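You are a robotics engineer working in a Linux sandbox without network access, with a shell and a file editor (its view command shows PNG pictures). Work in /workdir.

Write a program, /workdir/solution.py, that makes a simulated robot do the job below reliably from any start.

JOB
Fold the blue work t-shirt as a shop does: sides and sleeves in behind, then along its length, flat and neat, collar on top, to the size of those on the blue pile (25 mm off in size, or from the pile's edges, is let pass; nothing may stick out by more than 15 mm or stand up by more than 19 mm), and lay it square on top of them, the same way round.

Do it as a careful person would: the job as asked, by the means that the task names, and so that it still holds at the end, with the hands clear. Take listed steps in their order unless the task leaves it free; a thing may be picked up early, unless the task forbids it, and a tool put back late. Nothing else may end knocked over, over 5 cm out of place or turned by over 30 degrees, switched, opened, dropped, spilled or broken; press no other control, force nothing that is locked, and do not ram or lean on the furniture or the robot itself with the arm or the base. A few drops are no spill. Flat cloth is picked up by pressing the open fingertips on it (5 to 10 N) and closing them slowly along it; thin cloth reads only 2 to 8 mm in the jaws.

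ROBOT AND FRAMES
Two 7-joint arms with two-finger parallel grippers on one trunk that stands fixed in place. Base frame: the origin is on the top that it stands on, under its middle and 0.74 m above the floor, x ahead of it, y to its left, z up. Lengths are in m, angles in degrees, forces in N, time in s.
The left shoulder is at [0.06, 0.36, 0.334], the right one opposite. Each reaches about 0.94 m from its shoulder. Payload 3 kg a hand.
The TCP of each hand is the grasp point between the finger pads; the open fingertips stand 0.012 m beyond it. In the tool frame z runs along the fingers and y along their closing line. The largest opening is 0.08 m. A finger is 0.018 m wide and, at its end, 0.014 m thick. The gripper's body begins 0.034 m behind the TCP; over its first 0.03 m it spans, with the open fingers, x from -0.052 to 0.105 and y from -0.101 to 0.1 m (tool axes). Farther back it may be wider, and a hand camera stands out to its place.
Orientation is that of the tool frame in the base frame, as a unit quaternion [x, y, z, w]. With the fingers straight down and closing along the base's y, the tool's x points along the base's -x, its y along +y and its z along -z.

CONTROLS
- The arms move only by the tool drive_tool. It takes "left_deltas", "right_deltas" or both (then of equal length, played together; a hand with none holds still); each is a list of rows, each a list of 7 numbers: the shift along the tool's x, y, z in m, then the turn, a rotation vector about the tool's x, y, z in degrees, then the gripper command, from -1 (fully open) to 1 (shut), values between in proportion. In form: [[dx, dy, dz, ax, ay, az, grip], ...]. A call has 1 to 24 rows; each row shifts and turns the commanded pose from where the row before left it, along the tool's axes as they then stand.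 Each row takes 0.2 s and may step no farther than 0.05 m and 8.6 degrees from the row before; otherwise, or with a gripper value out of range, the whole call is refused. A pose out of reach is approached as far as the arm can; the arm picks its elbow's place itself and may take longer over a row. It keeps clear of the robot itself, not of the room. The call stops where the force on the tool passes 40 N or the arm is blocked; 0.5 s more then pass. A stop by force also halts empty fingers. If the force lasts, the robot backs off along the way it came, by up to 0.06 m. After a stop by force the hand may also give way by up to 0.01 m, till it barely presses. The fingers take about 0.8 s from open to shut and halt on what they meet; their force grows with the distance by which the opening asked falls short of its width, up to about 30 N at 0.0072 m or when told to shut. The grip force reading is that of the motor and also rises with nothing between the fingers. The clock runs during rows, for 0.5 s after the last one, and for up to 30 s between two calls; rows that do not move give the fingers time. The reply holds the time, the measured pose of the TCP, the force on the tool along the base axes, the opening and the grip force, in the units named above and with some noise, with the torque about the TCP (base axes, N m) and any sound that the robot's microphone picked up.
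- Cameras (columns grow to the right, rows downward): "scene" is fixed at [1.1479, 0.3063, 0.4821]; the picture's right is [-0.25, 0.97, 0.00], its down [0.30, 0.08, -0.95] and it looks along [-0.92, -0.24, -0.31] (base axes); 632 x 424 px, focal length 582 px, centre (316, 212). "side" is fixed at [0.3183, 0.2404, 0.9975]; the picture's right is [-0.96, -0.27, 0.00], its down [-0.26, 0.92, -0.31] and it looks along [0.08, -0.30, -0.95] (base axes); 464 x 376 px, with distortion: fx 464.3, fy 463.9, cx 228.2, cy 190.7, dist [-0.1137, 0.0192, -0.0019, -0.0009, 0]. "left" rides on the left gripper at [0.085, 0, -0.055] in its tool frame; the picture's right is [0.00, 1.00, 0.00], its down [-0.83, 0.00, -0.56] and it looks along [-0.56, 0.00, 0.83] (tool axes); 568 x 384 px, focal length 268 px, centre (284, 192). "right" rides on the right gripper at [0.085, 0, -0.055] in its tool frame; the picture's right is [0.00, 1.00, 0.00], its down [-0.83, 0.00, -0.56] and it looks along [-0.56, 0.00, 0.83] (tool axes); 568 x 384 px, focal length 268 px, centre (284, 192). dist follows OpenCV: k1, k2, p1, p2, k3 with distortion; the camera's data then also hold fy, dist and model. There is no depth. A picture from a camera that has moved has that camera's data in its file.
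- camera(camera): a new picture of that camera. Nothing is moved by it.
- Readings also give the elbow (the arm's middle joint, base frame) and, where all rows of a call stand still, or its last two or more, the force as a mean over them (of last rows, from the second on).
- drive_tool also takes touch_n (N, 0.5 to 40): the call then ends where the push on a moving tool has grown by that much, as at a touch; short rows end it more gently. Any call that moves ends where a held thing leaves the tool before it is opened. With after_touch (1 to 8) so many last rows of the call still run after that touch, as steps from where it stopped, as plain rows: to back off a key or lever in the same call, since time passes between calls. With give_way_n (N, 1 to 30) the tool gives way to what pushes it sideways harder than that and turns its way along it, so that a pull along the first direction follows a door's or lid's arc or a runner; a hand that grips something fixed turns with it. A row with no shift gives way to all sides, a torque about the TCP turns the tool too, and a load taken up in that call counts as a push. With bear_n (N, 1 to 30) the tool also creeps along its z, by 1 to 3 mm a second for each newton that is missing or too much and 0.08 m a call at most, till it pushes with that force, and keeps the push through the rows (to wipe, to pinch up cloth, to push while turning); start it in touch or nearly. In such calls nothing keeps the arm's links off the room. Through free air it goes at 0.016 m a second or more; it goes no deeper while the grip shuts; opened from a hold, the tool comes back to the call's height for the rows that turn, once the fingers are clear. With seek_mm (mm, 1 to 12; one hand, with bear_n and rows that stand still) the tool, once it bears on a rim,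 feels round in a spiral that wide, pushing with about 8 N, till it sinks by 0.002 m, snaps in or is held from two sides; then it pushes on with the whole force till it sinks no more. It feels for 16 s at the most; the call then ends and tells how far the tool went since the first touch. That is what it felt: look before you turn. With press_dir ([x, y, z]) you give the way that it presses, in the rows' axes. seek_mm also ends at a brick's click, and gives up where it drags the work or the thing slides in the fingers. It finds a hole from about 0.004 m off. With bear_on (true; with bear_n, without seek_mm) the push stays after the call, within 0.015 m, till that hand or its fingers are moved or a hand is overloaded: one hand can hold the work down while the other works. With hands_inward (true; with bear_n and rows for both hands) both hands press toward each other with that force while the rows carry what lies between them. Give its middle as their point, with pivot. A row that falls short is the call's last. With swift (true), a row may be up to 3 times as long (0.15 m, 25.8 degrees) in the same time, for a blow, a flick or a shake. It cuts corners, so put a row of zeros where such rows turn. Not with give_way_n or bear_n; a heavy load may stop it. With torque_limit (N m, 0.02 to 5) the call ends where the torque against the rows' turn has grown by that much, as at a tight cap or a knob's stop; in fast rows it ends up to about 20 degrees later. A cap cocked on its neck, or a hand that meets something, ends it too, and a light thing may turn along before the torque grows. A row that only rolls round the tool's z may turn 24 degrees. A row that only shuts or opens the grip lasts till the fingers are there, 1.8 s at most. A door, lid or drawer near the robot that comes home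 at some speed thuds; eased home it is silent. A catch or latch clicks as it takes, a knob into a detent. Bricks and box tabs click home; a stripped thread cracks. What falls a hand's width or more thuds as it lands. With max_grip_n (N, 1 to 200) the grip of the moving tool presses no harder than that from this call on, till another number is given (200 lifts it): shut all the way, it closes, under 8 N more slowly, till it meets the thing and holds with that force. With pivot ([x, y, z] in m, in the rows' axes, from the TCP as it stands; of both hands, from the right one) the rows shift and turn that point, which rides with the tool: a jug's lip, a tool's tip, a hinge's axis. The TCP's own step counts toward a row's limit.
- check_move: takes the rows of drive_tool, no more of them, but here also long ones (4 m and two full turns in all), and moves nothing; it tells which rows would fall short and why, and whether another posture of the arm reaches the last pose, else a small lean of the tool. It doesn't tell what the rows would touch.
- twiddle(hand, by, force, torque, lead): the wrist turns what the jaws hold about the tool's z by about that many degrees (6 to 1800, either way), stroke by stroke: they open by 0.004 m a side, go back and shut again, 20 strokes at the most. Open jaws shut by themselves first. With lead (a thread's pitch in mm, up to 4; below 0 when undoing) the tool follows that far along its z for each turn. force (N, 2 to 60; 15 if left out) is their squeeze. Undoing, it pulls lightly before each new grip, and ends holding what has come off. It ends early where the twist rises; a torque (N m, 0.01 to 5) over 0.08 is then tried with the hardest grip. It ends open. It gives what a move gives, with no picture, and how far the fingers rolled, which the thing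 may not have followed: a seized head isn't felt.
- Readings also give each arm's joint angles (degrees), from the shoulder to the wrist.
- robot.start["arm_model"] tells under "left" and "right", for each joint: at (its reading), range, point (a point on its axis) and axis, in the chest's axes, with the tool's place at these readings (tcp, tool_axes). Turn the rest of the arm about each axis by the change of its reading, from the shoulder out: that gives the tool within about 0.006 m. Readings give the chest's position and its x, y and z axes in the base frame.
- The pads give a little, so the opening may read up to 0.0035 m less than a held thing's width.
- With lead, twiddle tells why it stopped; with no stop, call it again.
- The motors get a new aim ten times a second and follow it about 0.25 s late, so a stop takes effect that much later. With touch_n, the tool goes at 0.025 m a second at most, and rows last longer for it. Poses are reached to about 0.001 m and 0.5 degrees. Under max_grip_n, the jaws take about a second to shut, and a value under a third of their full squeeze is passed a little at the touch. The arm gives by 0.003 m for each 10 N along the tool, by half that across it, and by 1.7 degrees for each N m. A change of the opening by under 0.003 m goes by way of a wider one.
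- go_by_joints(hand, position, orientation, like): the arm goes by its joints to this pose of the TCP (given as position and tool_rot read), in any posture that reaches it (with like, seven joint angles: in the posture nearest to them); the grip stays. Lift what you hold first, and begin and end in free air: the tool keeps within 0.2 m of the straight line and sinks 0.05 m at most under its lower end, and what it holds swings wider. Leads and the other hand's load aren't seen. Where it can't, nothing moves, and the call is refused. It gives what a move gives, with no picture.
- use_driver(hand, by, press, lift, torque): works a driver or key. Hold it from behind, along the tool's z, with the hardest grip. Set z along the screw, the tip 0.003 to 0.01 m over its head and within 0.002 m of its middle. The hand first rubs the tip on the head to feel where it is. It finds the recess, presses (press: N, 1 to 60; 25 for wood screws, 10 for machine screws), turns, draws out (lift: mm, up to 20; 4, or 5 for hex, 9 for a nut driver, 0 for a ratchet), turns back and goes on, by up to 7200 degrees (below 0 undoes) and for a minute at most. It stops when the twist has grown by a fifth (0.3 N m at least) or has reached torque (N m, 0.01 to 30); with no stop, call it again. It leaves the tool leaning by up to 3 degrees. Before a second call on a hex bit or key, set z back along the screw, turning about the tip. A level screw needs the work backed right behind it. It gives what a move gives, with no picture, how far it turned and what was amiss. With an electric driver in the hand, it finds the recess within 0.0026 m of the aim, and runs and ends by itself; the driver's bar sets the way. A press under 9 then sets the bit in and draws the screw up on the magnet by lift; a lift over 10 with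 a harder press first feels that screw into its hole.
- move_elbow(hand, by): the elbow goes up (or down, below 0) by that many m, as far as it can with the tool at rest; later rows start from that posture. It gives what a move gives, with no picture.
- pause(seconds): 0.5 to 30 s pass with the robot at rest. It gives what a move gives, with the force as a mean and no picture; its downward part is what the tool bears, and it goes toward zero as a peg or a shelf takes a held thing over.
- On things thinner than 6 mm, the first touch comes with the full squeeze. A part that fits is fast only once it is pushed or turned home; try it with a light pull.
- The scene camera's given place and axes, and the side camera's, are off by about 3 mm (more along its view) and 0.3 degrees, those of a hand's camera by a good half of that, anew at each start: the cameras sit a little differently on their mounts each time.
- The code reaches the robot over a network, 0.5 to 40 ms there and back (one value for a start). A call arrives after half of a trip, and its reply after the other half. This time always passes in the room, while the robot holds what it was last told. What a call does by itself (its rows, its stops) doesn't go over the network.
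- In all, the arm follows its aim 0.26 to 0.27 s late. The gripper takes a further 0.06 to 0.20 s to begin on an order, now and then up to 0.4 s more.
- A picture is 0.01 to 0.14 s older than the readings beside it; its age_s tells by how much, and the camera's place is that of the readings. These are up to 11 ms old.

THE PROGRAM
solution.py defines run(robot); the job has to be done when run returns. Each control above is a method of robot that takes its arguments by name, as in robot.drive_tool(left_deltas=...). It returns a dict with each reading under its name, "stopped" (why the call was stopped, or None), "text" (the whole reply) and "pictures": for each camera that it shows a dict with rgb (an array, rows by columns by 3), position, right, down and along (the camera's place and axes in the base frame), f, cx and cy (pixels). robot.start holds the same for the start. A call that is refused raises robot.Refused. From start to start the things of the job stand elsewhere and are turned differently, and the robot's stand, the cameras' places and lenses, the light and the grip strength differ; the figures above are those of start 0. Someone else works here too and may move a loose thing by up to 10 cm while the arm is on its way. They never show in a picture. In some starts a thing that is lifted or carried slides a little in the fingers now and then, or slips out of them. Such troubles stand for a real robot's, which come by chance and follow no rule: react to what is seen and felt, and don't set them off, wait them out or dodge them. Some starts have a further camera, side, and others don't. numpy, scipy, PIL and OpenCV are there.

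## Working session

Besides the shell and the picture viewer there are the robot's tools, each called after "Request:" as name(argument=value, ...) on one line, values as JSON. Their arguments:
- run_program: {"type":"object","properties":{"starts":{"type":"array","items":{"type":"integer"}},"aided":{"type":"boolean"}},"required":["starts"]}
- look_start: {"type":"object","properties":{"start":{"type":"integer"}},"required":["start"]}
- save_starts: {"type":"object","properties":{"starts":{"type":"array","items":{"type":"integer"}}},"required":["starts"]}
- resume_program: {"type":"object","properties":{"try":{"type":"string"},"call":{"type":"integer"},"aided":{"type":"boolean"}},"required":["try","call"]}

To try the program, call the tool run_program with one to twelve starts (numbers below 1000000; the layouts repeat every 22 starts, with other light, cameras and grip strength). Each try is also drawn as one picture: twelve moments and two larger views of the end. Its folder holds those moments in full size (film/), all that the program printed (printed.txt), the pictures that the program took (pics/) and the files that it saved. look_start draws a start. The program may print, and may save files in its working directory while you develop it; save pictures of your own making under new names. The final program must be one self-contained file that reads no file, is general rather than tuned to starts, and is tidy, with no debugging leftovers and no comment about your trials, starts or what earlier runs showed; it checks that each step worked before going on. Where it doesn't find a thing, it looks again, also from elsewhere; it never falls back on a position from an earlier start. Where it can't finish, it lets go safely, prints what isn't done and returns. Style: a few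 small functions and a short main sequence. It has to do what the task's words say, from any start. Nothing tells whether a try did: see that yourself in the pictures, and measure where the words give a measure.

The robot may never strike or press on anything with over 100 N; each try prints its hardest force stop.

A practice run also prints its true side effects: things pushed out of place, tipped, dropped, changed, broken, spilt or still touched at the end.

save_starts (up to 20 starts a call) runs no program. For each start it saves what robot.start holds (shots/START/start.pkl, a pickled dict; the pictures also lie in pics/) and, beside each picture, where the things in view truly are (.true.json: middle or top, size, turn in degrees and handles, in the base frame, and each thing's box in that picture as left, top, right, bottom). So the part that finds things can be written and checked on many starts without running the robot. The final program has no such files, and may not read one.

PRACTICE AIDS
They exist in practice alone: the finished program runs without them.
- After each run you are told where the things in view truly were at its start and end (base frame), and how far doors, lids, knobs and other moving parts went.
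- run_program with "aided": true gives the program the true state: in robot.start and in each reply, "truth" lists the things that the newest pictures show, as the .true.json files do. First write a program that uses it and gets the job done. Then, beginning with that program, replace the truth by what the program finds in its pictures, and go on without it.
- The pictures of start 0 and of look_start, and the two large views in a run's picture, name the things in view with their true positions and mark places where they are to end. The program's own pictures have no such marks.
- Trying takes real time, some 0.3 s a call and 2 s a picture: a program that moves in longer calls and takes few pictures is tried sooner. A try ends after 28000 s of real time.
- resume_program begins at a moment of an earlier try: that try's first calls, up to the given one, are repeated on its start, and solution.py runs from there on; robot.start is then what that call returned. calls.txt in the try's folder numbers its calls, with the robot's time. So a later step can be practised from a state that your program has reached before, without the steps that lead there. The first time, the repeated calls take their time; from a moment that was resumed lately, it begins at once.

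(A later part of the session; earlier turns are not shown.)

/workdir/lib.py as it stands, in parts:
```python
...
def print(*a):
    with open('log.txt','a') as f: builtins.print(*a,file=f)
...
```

```bash
cd /workdir; cat wrap.py; echo ------; cat exp19.py; echo ------; cat kmock.py; echo -----; cat pick.py; echo ------; cat hm.py
```

```text
"""logging stand-in around the robot, for experiments"""
import sys,time,traceback,inspect,numpy as np,builtins
sys.path.insert(0,'/workdir')
import fold
np.set_printoptions(precision=3,suppress=True,linewidth=200)
def log(*a):
    with open('log.txt','a') as f: builtins.print(*a,file=f)
def startid(robot):
    ids=eval(open('/workdir/ids.txt').read()); p=robot.start['left_position'][:2]
    return min(ids,key=lambda k:np.hypot(ids[k][0]-p[0],ids[k][1]-p[1]))
def stage():
    S=[f for f in inspect.stack(0) if f.filename.endswith('fold.py') and 'self' not in f.frame.f_locals and not f.function.startswith('<')]
    return f'{S[0].function}:{S[0].lineno}' if S else ''
class Logged:
    def __init__(s,robot,film=()):
        s.robot=robot; s.start=robot.start; s.Refused=robot.Refused; s.n=0; s.k=0; s.t0=time.time(); s.film=film
    def call(s,name,**kw):
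        s.n+=1
        try: r=getattr(s.robot,name)(**kw)
        except s.Refused as e: log(f'[{s.n}] {stage()} {name} REFUSED {str(e)[:200]}'); raise
        if name=='camera':
            T=r.get('truth'); T=(T['things'] if isinstance(T,dict) else T) or []; T=[t for t in T if 'blue' not in t['name'] or 'see_pile' not in stage()]
            log(f"  pic {s.k} {kw['camera']} {stage()}",*[(t['top_z'],t['corners'] if kw['camera']!='scene' else '') if 'blue' in t['name'] else (t['centre'],t['yaw']) for t in T if kw['camera']!='scene' or 'blue' in t['name']]); s.k+=1; return r
        s.last=r; H=[h for h in fold.HANDS if h+'_deltas' in kw or kw.get('hand')==h]
        log(f"[{s.n} {time.time()-s.t0:.0f}s {r['time_s']:.1f}] {stage()} {'J' if name=='go_by_joints' else ''}",*[f"{h[0]}{np.round(r[h+'_position'],3).tolist()} F{np.round(r[h+'_contact_force']).astype(int).tolist() if np.linalg.norm(r[h+'_contact_force'])>2.5 else ''} w{r[h+'_width']*1e3:.1f} q{np.round(r[h+'_joint angles']).astype(int).tolist()}".replace(', ',',') for h in H])
        for l in r['text'].split('\n'):
            if l and not l.startswith(('hardest' if not r['stopped'] else 'zz','time_s','left_','right_','chest','stops so far')) and 'joints allow' not in l and 'as much as was asked' not in l: log('    !',l[:130])
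        if name=='drive_tool' and stage().split(':')[0] in s.film: s.call('camera',camera='scene')
        return r
    def __getattr__(s,name): return lambda **kw:s.call(name,**kw)
def traced(name):
    f=getattr(fold,name)
    def g(*a,**k):
        r=f(*a,**k); log('   ',name,*[np.round(np.array(x,float),3) for x in r]); return r
    setattr(fold,name,g)
for n in ('box','find_collar'): traced(n)
_pw=fold.push_way
def _push_way(p,s,c,h): log('    GOAL',s,np.round(c,3),round(h,1)); return _pw(p,s,c,h)
fold.push_way=_push_way
def stereo(where):
    look=fold.Arms.look
    def two(self,hand):
        p=look(self,hand); names=[f.function for f in inspect.stack(0) if f.filename.endswith('fold.py')]
        if '/'.join(names[:2]) in where:
            self.one(hand,fold.shifted(self.now(hand),dy=0.1 if hand=='left' else -0.1)); look(self,hand)
        return p
    fold.Arms.look=two
def guarded(f,*a):
    try: return f(*a)
    except Exception as e: log('EXC',repr(e)[:200],[f'{f.name}:{f.lineno}' for f in traceback.extract_tb(e.__traceback__)])
------
import sys; sys.path.insert(0,'/workdir')
from wrap import *
import fold
from fold import V
E1,E2,E3,E4=(dict(e_gap=g,e_in=i) for g,i in ((0.06,0.015),(0.05,0.008),(0.08,0.025),(0.06,0.002)))
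VAR={0:dict(**E1),
1:dict(**E2,s_rel='follow',m_rel='comb',e_rel='comb',m_first=0.02),
2:dict(**E3,hem_gap=0.08,hem_in=0.04,e_rel='comb',e_z=0.16,m_first=0.06),
3:dict(**E4,h_collar=0.265,h_hem=0.255,m_rel='comb',e_z=0.085),
4:dict(**E2,s_rel='follow',m_swing=15,e_swing=10,m_up=0.0,m_first=0.06),
6:dict(**E1,h_collar=0.285,m_rel='comb',e_rel='comb',e_low=0.025,yc=-0.10),
7:dict(**E4,hem_gap=0.08,hem_in=0.04,h_hem=0.27,e_rel='comb',e_side=0.04,m_up=0.0),
8:dict(**E3,T=2,m_rel='comb',m_gap=0.08,e_side=0.04,m_first=0.06),
9:dict(**E2,hem_in=0.028,m_up=0.03,e_rel='open',e_z=0.16,s_rel='follow'),
10:dict(**E4,h_collar=0.265,m_swing=15,m_rel='comb',e_rel='comb',e_swing=10,e_z=0.085,m_in=0.024),
11:dict(**E1,T=2,m_gap=0.08,m_rel='open',e_side=0.02,e_force=9,yc=-0.10),
16:dict(**E2,hem_off=0.12,m_force=9,e_rel='comb',e_side=0.02,e_low=0.025,m_in=0.024)}
stereo(['fold_length/run','see_packet/fold_length','lay_on_pile/run'])
def job(robot):
    V.update({**VAR.get(startid(robot),{})}); log(VAR.get(startid(robot)))
    fold.run(robot)
    if V['back']:
        arms=fold.Arms(robot); arms.state=robot.last; p=arms.place('left'); arms.aim['left']=fold.looking(p,p[2],0)
        arms.one('left',fold.looking(p[:2]+[0,0.04],0.42,0)); arms.look('left'); arms.one('left',fold.looking(p[:2]-[0,0.06],0.42,0)); arms.look('left')
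def run(robot): guarded(job,Logged(robot,film=('fold_sides','fold_length','lay_on_pile','let_go')))
------
"""kmock.py START: runs solution.py on a kinematic model with a made-up bench picture"""
import sys,os,pickle,json,numpy as np,kin,cv2,inspect
from scipy.spatial.transform import Rotation as Rot
import fold,wrap,vis,ms
H=fold.HANDS
class K:
    class Refused(Exception): pass
    def __init__(s,i): s.start=pickle.load(open(f'/workdir/shots/{i}/start.pkl','rb')); s.r=dict(s.start,text='',stopped=None)
    def drive_tool(s,left_deltas=None,right_deltas=None,**kw):
        r=dict(s.r); rows={'left':left_deltas,'right':right_deltas}; st={h:[np.array(r[h+'_position']),Rot.from_quat(r[h+'_tool_rot']),np.array(r[h+'_joint angles'],float)] for h in H}; worst={}; E=0; n=len(left_deltas or right_deltas)
        assert 1<=n<=24 and (not(left_deltas and right_deltas) or len(left_deltas)==len(right_deltas))
        for i in range(n):
            for h in H:
                if not rows[h]: continue
                a=rows[h][i]; assert np.linalg.norm(a[:3])<=0.05 and np.linalg.norm(a[3:6])<=8.6
                p,R,q=st[h]; p=p+R.apply(a[:3]); R=R*Rot.from_rotvec(a[3:6],degrees=True); q2,e=kin.ik(h,q,p,R); E=max(E,e); st[h]=[p,R,q2]; r[h+'_width']=max(0.005,0.04*(1-a[6]))
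            for k,v in kin.clear({h:st[h][2] for h in H}).items():
                if v[0]<worst.get(k,(9,))[0]: worst[k]=(*v,i)
        for h in H: r[h+'_position'],r[h+'_tool_rot'],r[h+'_joint angles']=st[h][0].tolist(),st[h][1].as_quat().tolist(),st[h][2]
        bad={k:f'{v[0]:.3f} {v[1]} row{v[2]}' for k,v in worst.items() if v[0]<(0.0 if 'bench' in k else 0.02)}
        r['text']=f'?? {bad} '+('short %.3f'%E if E>0.002 else '') if bad or E>0.002 else ''; r['time_s']+=0.2*n+0.5; s.r=r; return r
    def go_by_joints(s,hand,position,orientation,like=None):
        r=dict(s.r); r[hand+'_position']=list(position); r[hand+'_tool_rot']=list(orientation); r['time_s']+=2.5
        r[hand+'_joint angles'],e=kin.ik(hand,like,np.array(position),Rot.from_quat(orientation),it=80)
        bad={k:f'{v[0]:.3f} {v[1]}' for k,v in kin.clear({h:np.array(r[h+'_joint angles']) for h in H}).items() if v[0]<0.02}
        r['text']=f'?? {bad} {e:.3f}' if bad or e>0.002 else ''; s.r=r; return r
    def pause(s,seconds): return s.r
    def camera(s,camera): return {'pictures':{camera:None}}
def rect(c,a,L,W):
    q=(np.stack(np.meshgrid(*map(np.arange,fold.GRID),indexing='ij'),-1)*fold.CELL+fold.CORNER-c)@fold.axes(a).T
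    return (abs(q[...,0])<L/2)&(abs(q[...,1])<W/2)
def fake(i):
    """made-up masks by stage"""
    last=[]; push=fold.push; n=[0]
    def patch(picture,point,low,high=None):
        names=[f.function for f in inspect.stack(0)]
        if 'see_pile' in names and not last: return rect(np.array([0.28,0.63]),3,0.352,0.278)
        if 'see_pile' in names: return rect(np.array(last[-1][0]),last[-1][1],0.352,0.278)
        if 'slide_out' in names: return rect([0.33,0.03],-34,0.3,0.42)
        if 'take_hem' in names: return rect([0.37,-0.12],100,0.42,0.36)
        if 'fold_length' in names and low<0.01: return rect([0.365,fold.V['yc']+0.01],90,0.68,0.28)
        if high is None: return rect([0.365,-0.21],90,0.375,0.285)
        return rect(point,90,0.372,0.286)
    def collar(mask): n[0]+=1; return (np.array([0.128,0.191]) if n[0]==1 else np.array([0.23,0.119])),-34.,0.002
    edge=fold.edge
    def edge2(mask,point,direction,reach=0.06): return point if 'spread' in [f.function for f in inspect.stack(0)] else edge(mask,point,direction,reach)
    fold.find_collar=collar; fold.edge=edge2
    fold.patch_near=patch; fold.push=lambda arms,p,s,c,h:(last.append((c,h)),push(arms,p,s,c,h))[1]
if __name__=='__main__':
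    i=int(sys.argv[1]); fake(i); import solution
    os.makedirs(f'runs/999_start{i}',exist_ok=True); os.chdir(f'runs/999_start{i}'); open('log.txt','w').close(); solution.run(K(i)); print(open('log.txt').read())
-----
"""pick.py RUN 'start:idx,start:idx,...' z x0 x1 y0 y1 res cols  (top views)   or  pick.py RUN list raw cols w"""
import sys,cv2,numpy as np,vis,ms
run=sys.argv[1]; L=[tuple(map(int,a.split(':'))) for a in sys.argv[2].split(',')]
if sys.argv[3]=='raw':
    ms.tile([(f'{s} #{i}',cv2.imread(ms.pics(ms.tries(run,[s])[0])[i])) for s,i in L],int(sys.argv[4]),int(sys.argv[5])); sys.exit()
z=float(sys.argv[3]); b=[float(a) for a in sys.argv[4:]]; ims=[]
for s,i in L:
    im=vis.top(vis.load(ms.pics(ms.tries(run,[s])[0])[i]),z,b[0:2],b[2:4],b[4]); im=(255*(im/255.)**0.7).astype('u1')
    cv2.putText(im,f'{s} #{i}',(30,32),0,.6,(0,0,255),2); ims.append(im)
c=int(b[5])
while len(ims)%c: ims.append(0*ims[0])
cv2.imwrite('pics/s.png',np.vstack([np.hstack(ims[i:i+c]) for i in range(0,len(ims),c)]))
------
"""hm.py RUN 'start:idx,...' x0 x1 y0 y1 res cols : plane-sweep height maps from pictures idx, idx+1"""
import sys,cv2,numpy as np,vis,ms
from scipy import ndimage as ndi
from see import blueness
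import os; Z0=float(os.environ.get("Z0",0))
def height(A,B,xr,yr,res,zs=np.arange(-0.01,0.12,0.002)):
    C=[];T=[]
    def prep(p):
        g=np.log(p['rgb'].astype('f4').sum(2)+10); g=cv2.GaussianBlur(g,(0,0),0.8)-cv2.GaussianBlur(g,(0,0),3.5); return dict(p,rgb=np.dstack([g,g,g]))
    a,b=prep(A),prep(B)
    for z in zs:
        u=vis.top(a,z,xr,yr,res,False)[...,0]; v=vis.top(b,z,xr,yr,res,False)[...,0]; s=0.006/res; f=lambda x:cv2.GaussianBlur(x,(0,0),s)
        C.append(1-f(u*v)/np.sqrt(f(u*u)*f(v*v)+1e-12)); T.append(vis.top(A,z,xr,yr,res,False))
    C=np.array(C); S=np.zeros_like(C)
    for ax in (1,2):
        for d in (1,-1):
            c=np.moveaxis(C,ax,0)[::d]; L=np.zeros_like(c); L[0]=c[0]
                p=L[i-1]; m=p.min(0); q=np.minimum(p,np.minimum(np.r_[p[1:],p[-1:]],np.r_[p[:1],p[:-1]])+0.25); L[i]=c[i]+np.minimum(q,m+3.5)-m
            S+=np.moveaxis(L[::d],0,ax)
    k=S.argmin(0); return ndi.gaussian_filter(zs[k],1),np.take_along_axis(np.array(T),k[None,...,None],0)[0]
if __name__=='__main__':
    run=sys.argv[1]; L=[tuple(map(int,a.split(':'))) for a in sys.argv[2].split(',')]; b=[float(a) for a in sys.argv[3:]]; ims=[]
    for s,i in L:
        P=ms.pics(ms.tries(run,[s])[0]); H,T=height(vis.load(P[i]),vis.load(P[i+1]),b[0:2],b[2:4],b[4])
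        m=ndi.binary_fill_holes(blueness(T[...,::-1])>0.13); im=cv2.applyColorMap(np.clip((H-Z0)/0.06*255,0,255).astype('u1'),cv2.COLORMAP_TURBO); im[~m]=255
        g=T.astype('f4').mean(2); g=np.clip(g/ (np.median(g[m])+1),0.5,1.3); im=np.where(m[...,None],np.clip(im*g[...,None]**1.5,0,255),im).astype('u1')
        vis.drawgrid(im,b[0:2],b[2:4],b[4]); e=ndi.binary_erosion(m,iterations=4)
        cv2.putText(im,f'{s} #{i} med {np.median(H[e])*1e3:.0f} p90 {np.percentile(H[e],90)*1e3:.0f} max {np.percentile(H[e],99.7)*1e3:.0f}',(30,30),0,.5,(0,0,0),1); ims.append(im)
    c=int(b[5])
    while len(ims)%c: ims.append(0*ims[0])
    out=np.vstack([np.hstack(ims[i:i+c]) for i in range(0,len(ims),c)]); bar=cv2.applyColorMap(np.tile(np.linspace(0,255,600).astype('u1'),(16,1)),cv2.COLORMAP_TURBO); out[-16:,:600]=bar
    for k in range(6): cv2.putText(out,str(k*10),(k*100,out.shape[0]-3),0,.45,(255,255,255),1)
    cv2.imwrite('pics/s.png',out)
```

```bash
cd /workdir; ls runs | grep ^026; ls runs/026_start8* ; cat runs/026_start8*/log.txt | cut -c1-230 | head -150
```

```text
026_start0
026_start1
026_start10
026_start11
026_start16
026_start2
026_start3
026_start4
026_start6
026_start7
026_start8
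026_start9
calls.txt
film
film.png
log.txt
pics
printed.txt
solution.py
{'e_gap': 0.08, 'e_in': 0.025, 'T': 2, 'm_rel': 'comb', 'm_gap': 0.08, 'e_side': 0.04, 'm_first': 0.06}
[1 1s 2.4] see_pile:281 J l[0.41,0.65,0.48] F w79.9 q[-30,0,-1,96,-18,113,-33]
  pic 0 left see_pile:282
    box [0.291 0.68 ] -3.522 0.351 0.274
    GOAL 90 [0.198 0.874] 55
[3 5s 5.3] push:326 J l[0.389,0.492,0.15] F w79.9 q[-20,-12,-2,166,-34,24,-84]
[4 7s 7.1] push:327  l[0.389,0.492,0.016] F w79.9 q[-22,20,-7,152,-87,10,-36]
[5 15s 11.2] push:328  l[0.435,0.707,0.016] F w79.8 q[-45,30,1,131,-44,20,-65]
[6 22s 15.2] push:328  l[0.41,0.859,0.018] F w79.9 q[-54,40,0,110,-28,33,-64]
[7 23s 16.8] push:329  l[0.409,0.859,0.15] F w79.9 q[-56,25,4,113,-22,45,-72]
[8 25s 19.0] see_pile:281 J l[0.328,0.72,0.48] F w79.9 q[-45,-5,2,103,-23,108,-44]
  pic 1 left see_pile:282
    box [0.195 0.865] 55.381 0.353 0.279
    GOAL -90 [0.375 0.757] 90
[10 29s 21.8] push:326 J l[0.023,0.94,0.149] F w79.9 q[-94,24,-3,112,15,54,39]
[11 31s 23.5] push:327  l[0.025,0.941,0.017] F w79.9 q[-94,40,-1,110,18,41,36]
[12 37s 26.9] push:328  l[0.124,0.802,0.017] F w79.9 q[-89,25,7,141,34,19,48]
[13 42s 30.0] push:328  l[0.192,0.722,0.018] F w79.9 q[-89,22,23,152,60,5,52]
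[14 44s 31.6] push:329  l[0.191,0.722,0.15] F w79.9 q[-82,-7,11,160,34,27,79]
[15 47s 35.1] see_pile:281 J l[0.505,0.72,0.48] F w79.9 q[-32,26,1,61,-20,122,-38]
  pic 2 left see_pile:282
    box [0.362 0.806] 93.059 0.354 0.276
[17 51s 38.3] slide_out:366 J l[0.5,0.42,0.251] F w79.9 q[-9,-11,1,144,0,47,-38]
[18 53s 40.1] slide_out:367 J r[0.42,0.05,0.45] F w80.1 q[37,14,3,82,21,109,43]
  pic 3 right slide_out:369 (0.058, [[0.506, 0.299, 0.016], [0.303, 0.372, 0.004], [0.118, -0.02, 0.002], [0.435, -0.131, 0.019]])
    find_collar [0.158 0.213] -28.5 0.002
[20 69s 43.2] slide_out:383  l[0.398,0.208,0.032] F w0.1 q[7,17,10,158,-28,6,61] r[0.206,-0.027,0.032] F w0.0 q[55,16,6,160,-17,4,37]
[21 98s 44.5] slide_out:385  l[0.399,0.208,0.026] F[-1,0,3] w0.1 q[9,18,8,157,-29,6,62]
[22 137s 46.1] slide_out:385  r[0.206,-0.028,0.016] F[-1,1,4] w0.0 q[60,20,2,158,-19,2,39]
[23 213s 48.5] slide_out:386  l[0.504,0.15,0.026] F[0,0,3] w0.1 q[8,28,14,136,-22,18,58] r[0.31,-0.084,0.016] F[-1,1,4] w0.0 q[40,20,3,157,-22,3,23]
[24 262s 51.1] slide_out:387  l[0.55,0.342,0.159] F w49.4 q[-14,7,16,139,-3,34,21] r[0.401,0.048,0.36] F w50.0 q[20,13,24,99,18,95,42]
  pic 4 right slide_out:369 (0.058, [[0.596, 0.22, -0.041], [0.407, 0.316, 0.004], [0.214, -0.063, 0.002], [0.382, -0.216, 0.011]])
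    find_collar [0.259 0.161] -29.0 0.002
[26 267s 54.7] spread:396 J l[0.414,0.269,0.13] F w49.4 q[53,-8,-41,162,-13,24,-96]
[27 271s 57.7] spread:397  l[0.375,0.269,0.035] F w49.4 q[39,14,-12,163,45,4,-136] r[0.232,0.023,0.035] F w50.0 q[43,21,17,149,-28,12,26]
[28 284s 58.9] spread:399  l[0.374,0.269,0.016] F w49.4 q[31,19,-2,161,52,1,-142] r[0.231,0.024,0.016] F w50.0 q[46,24,13,148,-31,10,28]
[29 485s 65.0] spread:399  l[0.375,0.269,0.015] F[-1,0,5] w5.7 q[30,19,-1,160,52,1,-143] r[0.232,0.024,0.015] F[0,1,5] w4.3 q[47,24,12,148,-32,10,28]
[30 630s 70.0] spread:407  l[0.178,0.025,0.687] F w5.0 q[38,-25,20,87,9,116,70] r[0.46,0.072,0.688] F w4.1 q[32,0,4,77,35,84,-152]
[31 640s 70.9] spread:409  l[0.179,0.025,0.687] F w5.0 q[38,-25,20,87,9,116,70] r[0.46,0.072,0.688] F w4.1 q[32,0,4,77,35,84,-151]
[32 691s 73.9] spread:410  l[0.235,-0.281,0.343] F w4.9 q[41,11,35,114,-7,32,89] r[0.515,-0.23,0.338] F w4.0 q[19,-13,-4,132,5,60,-178]
[33 714s 75.1] spread:411  l[0.235,-0.281,0.343] F w50.5 q[41,11,35,114,-7,32,89]
[34 760s 78.2] spread:412  l[0.471,0.119,0.4] F w60.4 q[18,6,7,100,13,106,24] r[0.53,-0.361,0.221] F w4.0 q[11,-4,-12,141,-1,42,-179]
  pic 5 left take_hem:418 (0.223, [[0.6, -0.339, -0.034], [0.526, 0.113, -0.011], [0.162, 0.042, 0.009], [0.261, -0.311, 0.006]])
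[36 793s 80.8] take_hem:423  l[0.449,0.072,0.035] F w60.4 q[29,25,6,139,-9,16,53]
[37 805s 82.0] take_hem:425  l[0.45,0.072,0.017] F w60.4 q[30,28,5,138,-9,14,54]
[38 838s 84.7] take_hem:425  l[0.451,0.071,0.015] F[0,-1,7] w4.8 q[30,28,4,137,-9,14,54]
[39 884s 88.2] fold_sides:444  l[0.5,0.141,0.536] F w4.7 q[16,-8,8,97,3,96,25] r[0.5,-0.418,0.54] F w4.0 q[9,-16,-14,104,-4,97,-184]
  pic 6 scene fold_sides:444 (0.551, '')
[41 901s 89.8] fold_sides:445  l[0.5,0.152,0.537] F w4.7 q[16,-9,8,97,3,96,23] r[0.501,-0.429,0.54] F[0,3,0] w4.4 q[9,-16,-14,104,-4,97,-185]
  pic 7 scene fold_sides:445 (0.552, '')
[43 946s 92.8] fold_sides:447  l[0.215,0.151,0.262] F[1,-3,-1] w4.7 q[23,-22,12,153,27,90,22] r[0.216,-0.43,0.274] F[-1,4,-1] w4.4 q[4,-35,-16,160,-14,100,-182]
  pic 8 scene fold_sides:447 (0.287, '')
[45 1006s 96.0] fold_sides:448  l[0.471,0.149,0.022] F[0,-3,0] w4.7 q[23,25,3,142,-6,13,31] r[0.484,-0.432,0.023] F[-1,2,2] w4.8 q[-3,22,-5,148,9,10,-196]
  pic 9 scene fold_sides:448 (0.038, '')
[47 1045s 97.8] fold_sides:450  l[0.47,0.215,0.022] F w11.8 q[16,23,2,147,-6,10,24] r[0.485,-0.477,0.022] F w12.1 q[-16,23,0,146,-1,10,-195]
  pic 10 scene fold_sides:450 (0.037, '')
[49 1070s 101.0] fold_sides:453  l[0.461,-0.1,0.42] F w80.0 q[27,30,20,66,15,110,49] r[0.55,-0.452,0.2] F w79.8 q[-21,3,10,136,-1,41,-190]
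  pic 11 scene fold_sides:453 (0.038, '')
  pic 12 left fold_length:485 (0.038, [[0.549, -0.356, 0.004], [0.522, 0.23, 0.006], [0.184, 0.213, 0.005], [0.27, -0.397, 0.004]])
[52 1073s 102.4] fold_length:485  l[0.46,-0.001,0.42] F w80.0 q[19,15,18,86,16,107,38]
  pic 13 scene fold_length:485 (0.038, '')
  pic 14 left fold_length:485 (0.038, [[0.549, -0.356, 0.004], [0.522, 0.23, 0.006], [0.184, 0.213, 0.005], [0.27, -0.397, 0.004]])
    box [ 0.381 -0.09 ] 96.502 0.644 0.309
[55 1079s 106.9] fold_length:492 J l[0.259,-0.055,0.15] F w80.0 q[58,4,6,145,-1,31,-115]
[56 1083s 110.2] fold_length:493  l[0.259,-0.056,0.04] F w80.0 q[62,22,2,143,-2,14,-114] r[0.477,-0.03,0.042] F w79.8 q[13,32,22,126,-18,29,-131]
  pic 15 scene fold_length:493 (0.038, '')
[58 1098s 111.5] fold_length:494  l[0.26,-0.056,0.02] F w80.0 q[62,25,1,142,-3,13,-113] r[0.477,-0.03,0.02] F w79.6 q[15,35,21,125,-19,28,-130]
  pic 16 scene fold_length:494 (0.038, '')
[60 1174s 114.8] fold_length:494  l[0.26,-0.056,0.019] F[1,0,7] w7.3 q[62,26,2,142,-3,12,-113] r[0.478,-0.03,0.018] F[0,0,4] w7.3 q[15,35,21,125,-20,28,-129]
  pic 17 scene fold_length:494 (0.039, '')
[62 1236s 118.0] fold_length:498  l[0.26,-0.331,0.282] F w7.1 q[52,24,22,104,15,30,-121] r[0.475,-0.306,0.283] F w7.3 q[-18,-8,24,132,5,76,-177]
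  pic 18 scene fold_length:498 (0.304, '')
[64 1353s 121.2] fold_length:499  l[0.258,-0.043,0.035] F w7.1 q[57,22,5,145,-7,13,-112] r[0.474,-0.017,0.036] F w7.3 q[13,34,24,125,-20,30,-128]
  pic 19 scene fold_length:499 (0.053, '')
[66 1433s 126.8] let_go:471  l[0.258,-0.043,0.035] F w24.1 q[57,22,5,145,-7,13,-112] r[0.474,-0.017,0.036] F w24.2 q[13,34,24,125,-20,30,-128]
  pic 20 scene let_go:471 (0.051, '')
[68 1449s 128.7] let_go:472  l[0.258,-0.008,0.094] F w24.1 q[55,8,6,153,-3,19,-116] r[0.474,0.018,0.096] F w24.2 q[13,28,28,122,-16,38,-128]
  pic 21 scene let_go:472 (0.049, '')
[70 1453s 132.1] fold_length:502  l[0.36,0.031,0.25] F w79.5 q[45,-11,3,144,1,47,-102] r[0.62,-0.5,0.181] F w79.9 q[-31,17,17,121,-7,43,-189]
  pic 22 scene fold_length:502 (0.049, '')
[72 1457s 136.4] fold_length:504 J l[0.46,-0.159,0.42] F w79.5 q[44,42,0,43,26,118,51]
  pic 23 left see_packet:479 (0.049, [[0.548, -0.285, -0.012], [0.491, 0.022, 0.023], [0.226, -0.013, 0.027], [0.249, -0.337, 0.005]])
[74 1460s 137.8] see_packet:479  l[0.46,-0.059,0.42] F w79.5 q[40,22,-3,75,22,110,40]
  pic 24 left see_packet:479 (0.049, [[0.548, -0.285, -0.012], [0.491, 0.022, 0.023], [0.226, -0.013, 0.027], [0.249, -0.337, 0.005]])
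    box [ 0.373 -0.172] 97.294 0.357 0.319
[76 1464s 141.4] see_pile:281 J l[0.493,0.72,0.48] F w79.5 q[-30,22,-2,66,-19,120,-38]
  pic 25 left see_pile:282
    box [0.361 0.805] 93.102 0.354 0.275
    GOAL 180 [0.373 0.232] 90
[78 1467s 143.8] push:326 J l[0.352,1.032,0.15] F w79.5 q[-65,44,-2,79,1,56,26]
[79 1469s 146.3] push:327  l[0.353,1.033,0.017] F w79.5 q[-65,58,-2,76,3,46,25]
[80 1474s 150.3] push:328  l[0.364,0.82,0.017] F[0,2,2] w79.6 q[-55,34,-1,125,2,21,34]
[81 1479s 154.2] push:328  l[0.371,0.598,0.016] F w79.6 q[-35,21,-1,154,3,5,52]
[82 1484s 158.0] push:328  l[0.378,0.46,0.017] F w79.5 q[-18,18,2,164,10,-2,65]
[83 1485s 159.5] push:329  l[0.377,0.459,0.15] F w79.5 q[-10,-16,-8,168,-5,27,76]
[84 1487s 162.5] see_pile:281 J l[0.503,0.232,0.48] F w79.5 q[9,5,3,88,8,120,14]
  pic 26 left see_pile:282
    box [0.38  0.242] 92.963 0.35 0.273
[86 1489s 164.8] lay_on_pile:512  l[0.461,-0.052,0.421] F w79.5 q[28,21,12,77,18,108,42]
  pic 27 scene lay_on_pile:512 (0.049, '')
  pic 28 left see_packet:479 (0.049, [[0.548, -0.285, -0.012], [0.491, 0.022, 0.023], [0.226, -0.013, 0.027], [0.249, -0.337, 0.005]])
    box [ 0.373 -0.171] 97.237 0.355 0.319
[89 1494s 170.2] lay_on_pile:520 J l[0.573,0.072,0.15] F w79.5 q[27,23,2,115,2,46,-153]
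[90 1497s 173.4] lay_on_pile:521 J r[0.235,-0.039,0.15] F w79.9 q[61,-10,1,162,0,28,-119]
[91 1500s 175.4] lay_on_pile:522  l[0.473,-0.008,0.05] F w79.5 q[36,30,5,123,1,31,-141] r[0.236,-0.04,0.049] F w79.9 q[60,12,1,161,-1,8,-118]
  pic 29 scene lay_on_pile:522 (0.049, '')
[93 1511s 176.8] lay_on_pile:523  l[0.472,-0.008,0.026] F w79.6 q[36,34,5,122,0,28,-140] r[0.236,-0.04,0.025] F w79.9 q[60,17,0,159,-2,3,-117]
  pic 30 scene lay_on_pile:523 (0.048, '')
[95 1564s 180.5] lay_on_pile:523  l[0.472,-0.008,0.021] F[-1,0,6] w9.6 q[36,34,5,122,0,28,-140] r[0.237,-0.039,0.02] F[0,0,5] w9.6 q[60,18,0,159,-2,3,-117]
  pic 31 scene lay_on_pile:523 (0.05, '')
[97 1660s 184.7] lay_on_pile:528  l[0.49,0.396,0.072] F w9.8 q[4,19,-8,136,1,45,-185] r[0.252,0.381,0.071] F w9.1 q[67,56,9,73,4,46,-111]
  pic 32 scene lay_on_pile:528 (0.103, '')
[99 1681s 186.1] let_go:468  l[0.491,0.415,0.072] F w36.2 q[5,19,-11,135,2,46,-188] r[0.251,0.399,0.071] F w36.2 q[69,60,9,65,3,50,-109]
  pic 33 scene let_go:468 (0.087, '')
[101 1718s 188.2] let_go:469  l[0.491,0.427,0.13] F w36.1 q[18,12,-26,135,4,54,-191] r[0.251,0.412,0.131] F w36.2 q[69,57,9,62,2,56,-108]
  pic 34 scene let_go:469 (0.082, '')
[103 1722s 191.0] lay_on_pile:530  l[0.6,0.551,0.25] F w79.7 q[10,11,-31,119,7,52,-174] r[0.28,0.14,0.401] F w79.8 q[68,-8,7,122,-37,61,-88]
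  pic 35 scene lay_on_pile:530 (0.082, '')
  pic 36 right lay_on_pile:532 (0.082, [[0.553, 0.139, 0.032], [0.512, 0.445, 0.06], [0.239, 0.426, 0.065], [0.226, 0.123, 0.046]]) ([0.383, 0.243, 0.029], -177.0) ([0.387, 0.234, 0.009], -179.0)
[106 1725s 192.4] lay_on_pile:532  r[0.28,0.04,0.4] F w79.8 q[69,-24,2,139,-37,60,-91]
  pic 37 scene lay_on_pile:532 (0.082, '')
  pic 38 right lay_on_pile:532 (0.082, [[0.553, 0.139, 0.032], [0.512, 0.445, 0.06], [0.239, 0.426, 0.065], [0.226, 0.123, 0.046]]) ([0.383, 0.243, 0.029], -177.0) ([0.387, 0.234, 0.009], -179.0)
    box [0.382 0.261] 91.62 0.383 0.326
[109 1730s 195.5] run:545 J r[0.5,-0.4,0.3] F w79.8 q[-4,-16,-2,141,0,55,-185]
    GOAL 0 [0.39  0.798] 90
[110 1734s 199.7] push:326 J l[0.382,0.019,0.15] F w79.7 q[50,9,-2,135,-12,47,-30]
[111 1736s 201.4] push:327  l[0.382,0.02,0.017] F w79.7 q[48,28,0,133,-18,31,-25]
[112 1857s 206.8] push:328  l[0.38,0.326,0.018] F w79.7 q[36,19,-30,161,-45,7,-37]
[113 1991s 211.9] push:328  l[0.384,0.558,0.018] F w79.7 q[3,26,-38,154,-60,-4,-61]
[114 1993s 213.5] push:329  l[0.384,0.557,0.15] F w79.7 q[-6,-9,-27,162,-42,24,-86]
[115 1997s 217.3] see_pile:281 J l[0.52,0.72,0.48] F w79.7 q[-29,30,-3,54,-19,124,-39]
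  pic 39 left see_pile:282
    box [0.388 0.791] 89.171 0.39 0.335
    GOAL 90 [0.198 0.858] 55
[117 2001s 219.6] push:326 J l[0.599,0.714,0.15] F w79.7 q[-32,35,1,94,-9,64,-28]
[118 2003s 221.3] push:327  l[0.598,0.714,0.016] F w79.7 q[-31,49,0,92,-9,52,-26]
[119 2052s 224.7] push:328  l[0.43,0.681,0.016] F w79.7 q[-35,30,-4,131,-21,28,-39]
[120 2105s 227.8] push:328  l[0.328,0.675,0.018] F w79.7 q[-37,23,-12,147,-36,15,-48]
[121 2111s 229.4] push:329  l[0.328,0.675,0.15] F w79.7 q[-39,-1,-8,151,-25,35,-61]
[122 2113s 231.8] see_pile:281 J l[0.328,0.72,0.48] F w79.7 q[-36,-5,-6,103,-24,108,-44]
  pic 40 left see_pile:282
    box [0.228 0.851] 51.657 0.393 0.333
    GOAL -90 [0.291 0.68 ] 0.5
[124 2118s 234.9] push:326 J l[0.144,1.085,0.15] F w79.7 q[-84,47,-1,74,8,64,53]
[125 2120s 236.7] push:327  l[0.145,1.085,0.016] F w79.7 q[-84,60,-2,72,10,53,51]
[126 2174s 240.5] push:328  l[0.322,0.992,0.016] F w79.7 q[-74,54,6,82,5,53,42]
[127 2239s 244.2] push:328  l[0.421,0.893,0.018] F w79.7 q[-67,49,11,92,-1,52,33]
[128 2241s 245.8] push:329  l[0.42,0.893,0.15] F w79.7 q[-69,36,13,94,0,62,33]
[129 2243s 248.2] see_pile:281 J l[0.421,0.679,0.48] F w79.7 q[-36,4,3,91,-20,113,-36]
  pic 41 left see_pile:282
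```

View /workdir/runs/026_start8/film.png

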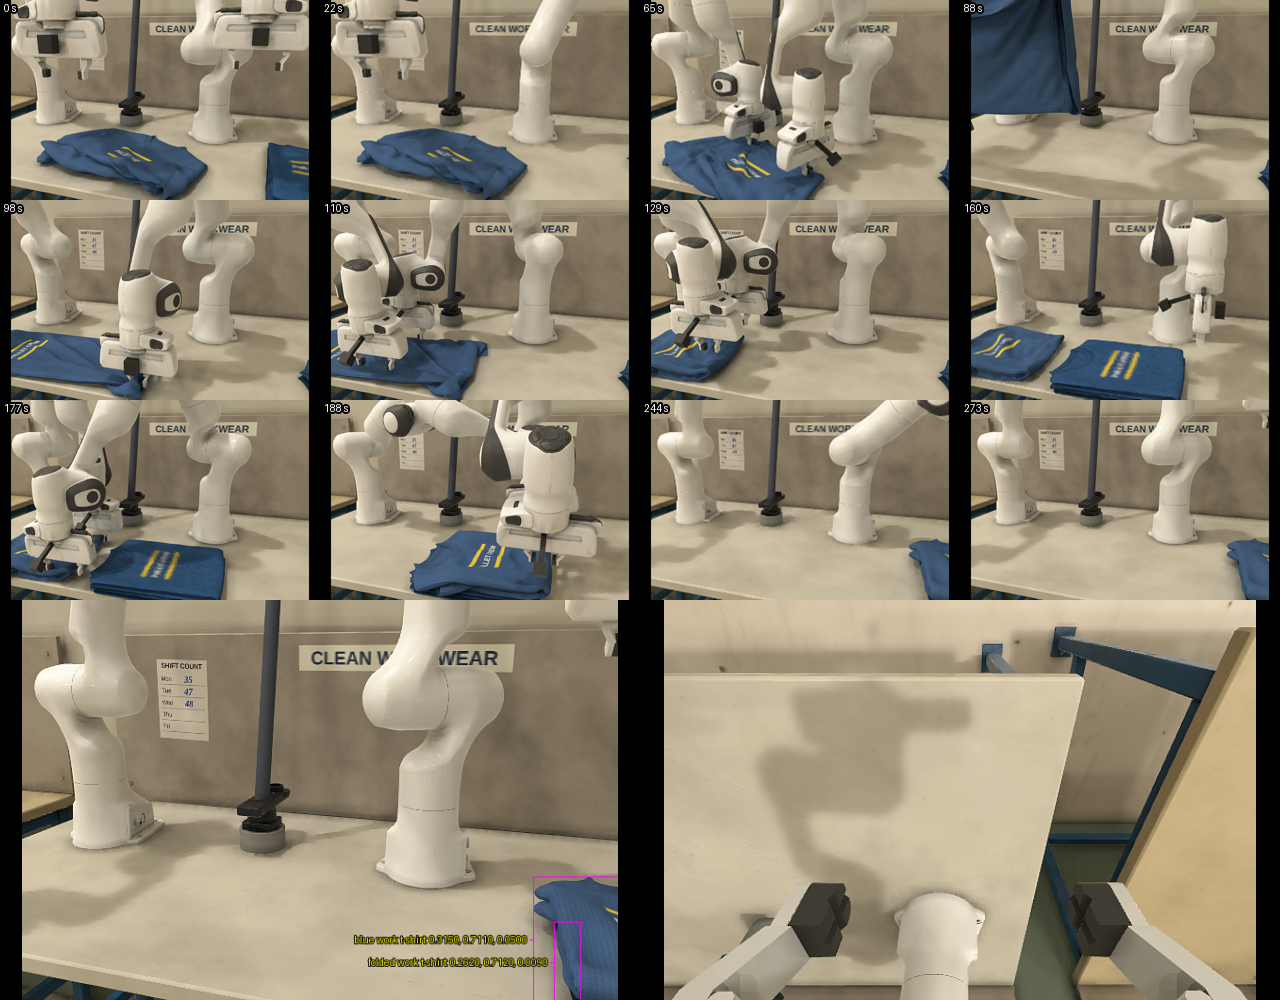

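```bash
cd /workdir; python pick.py 026 '0:12,1:12,2:12,3:12,4:12,6:12,7:12,8:12,9:12,10:12,11:12,16:12' 0.008 0.12 0.6 -0.52 0.3 0.0018 4; python -c "
import cv2;print(cv2.imread('pics/s.png').shape)"
```

```text
(801, 1824, 3)
```

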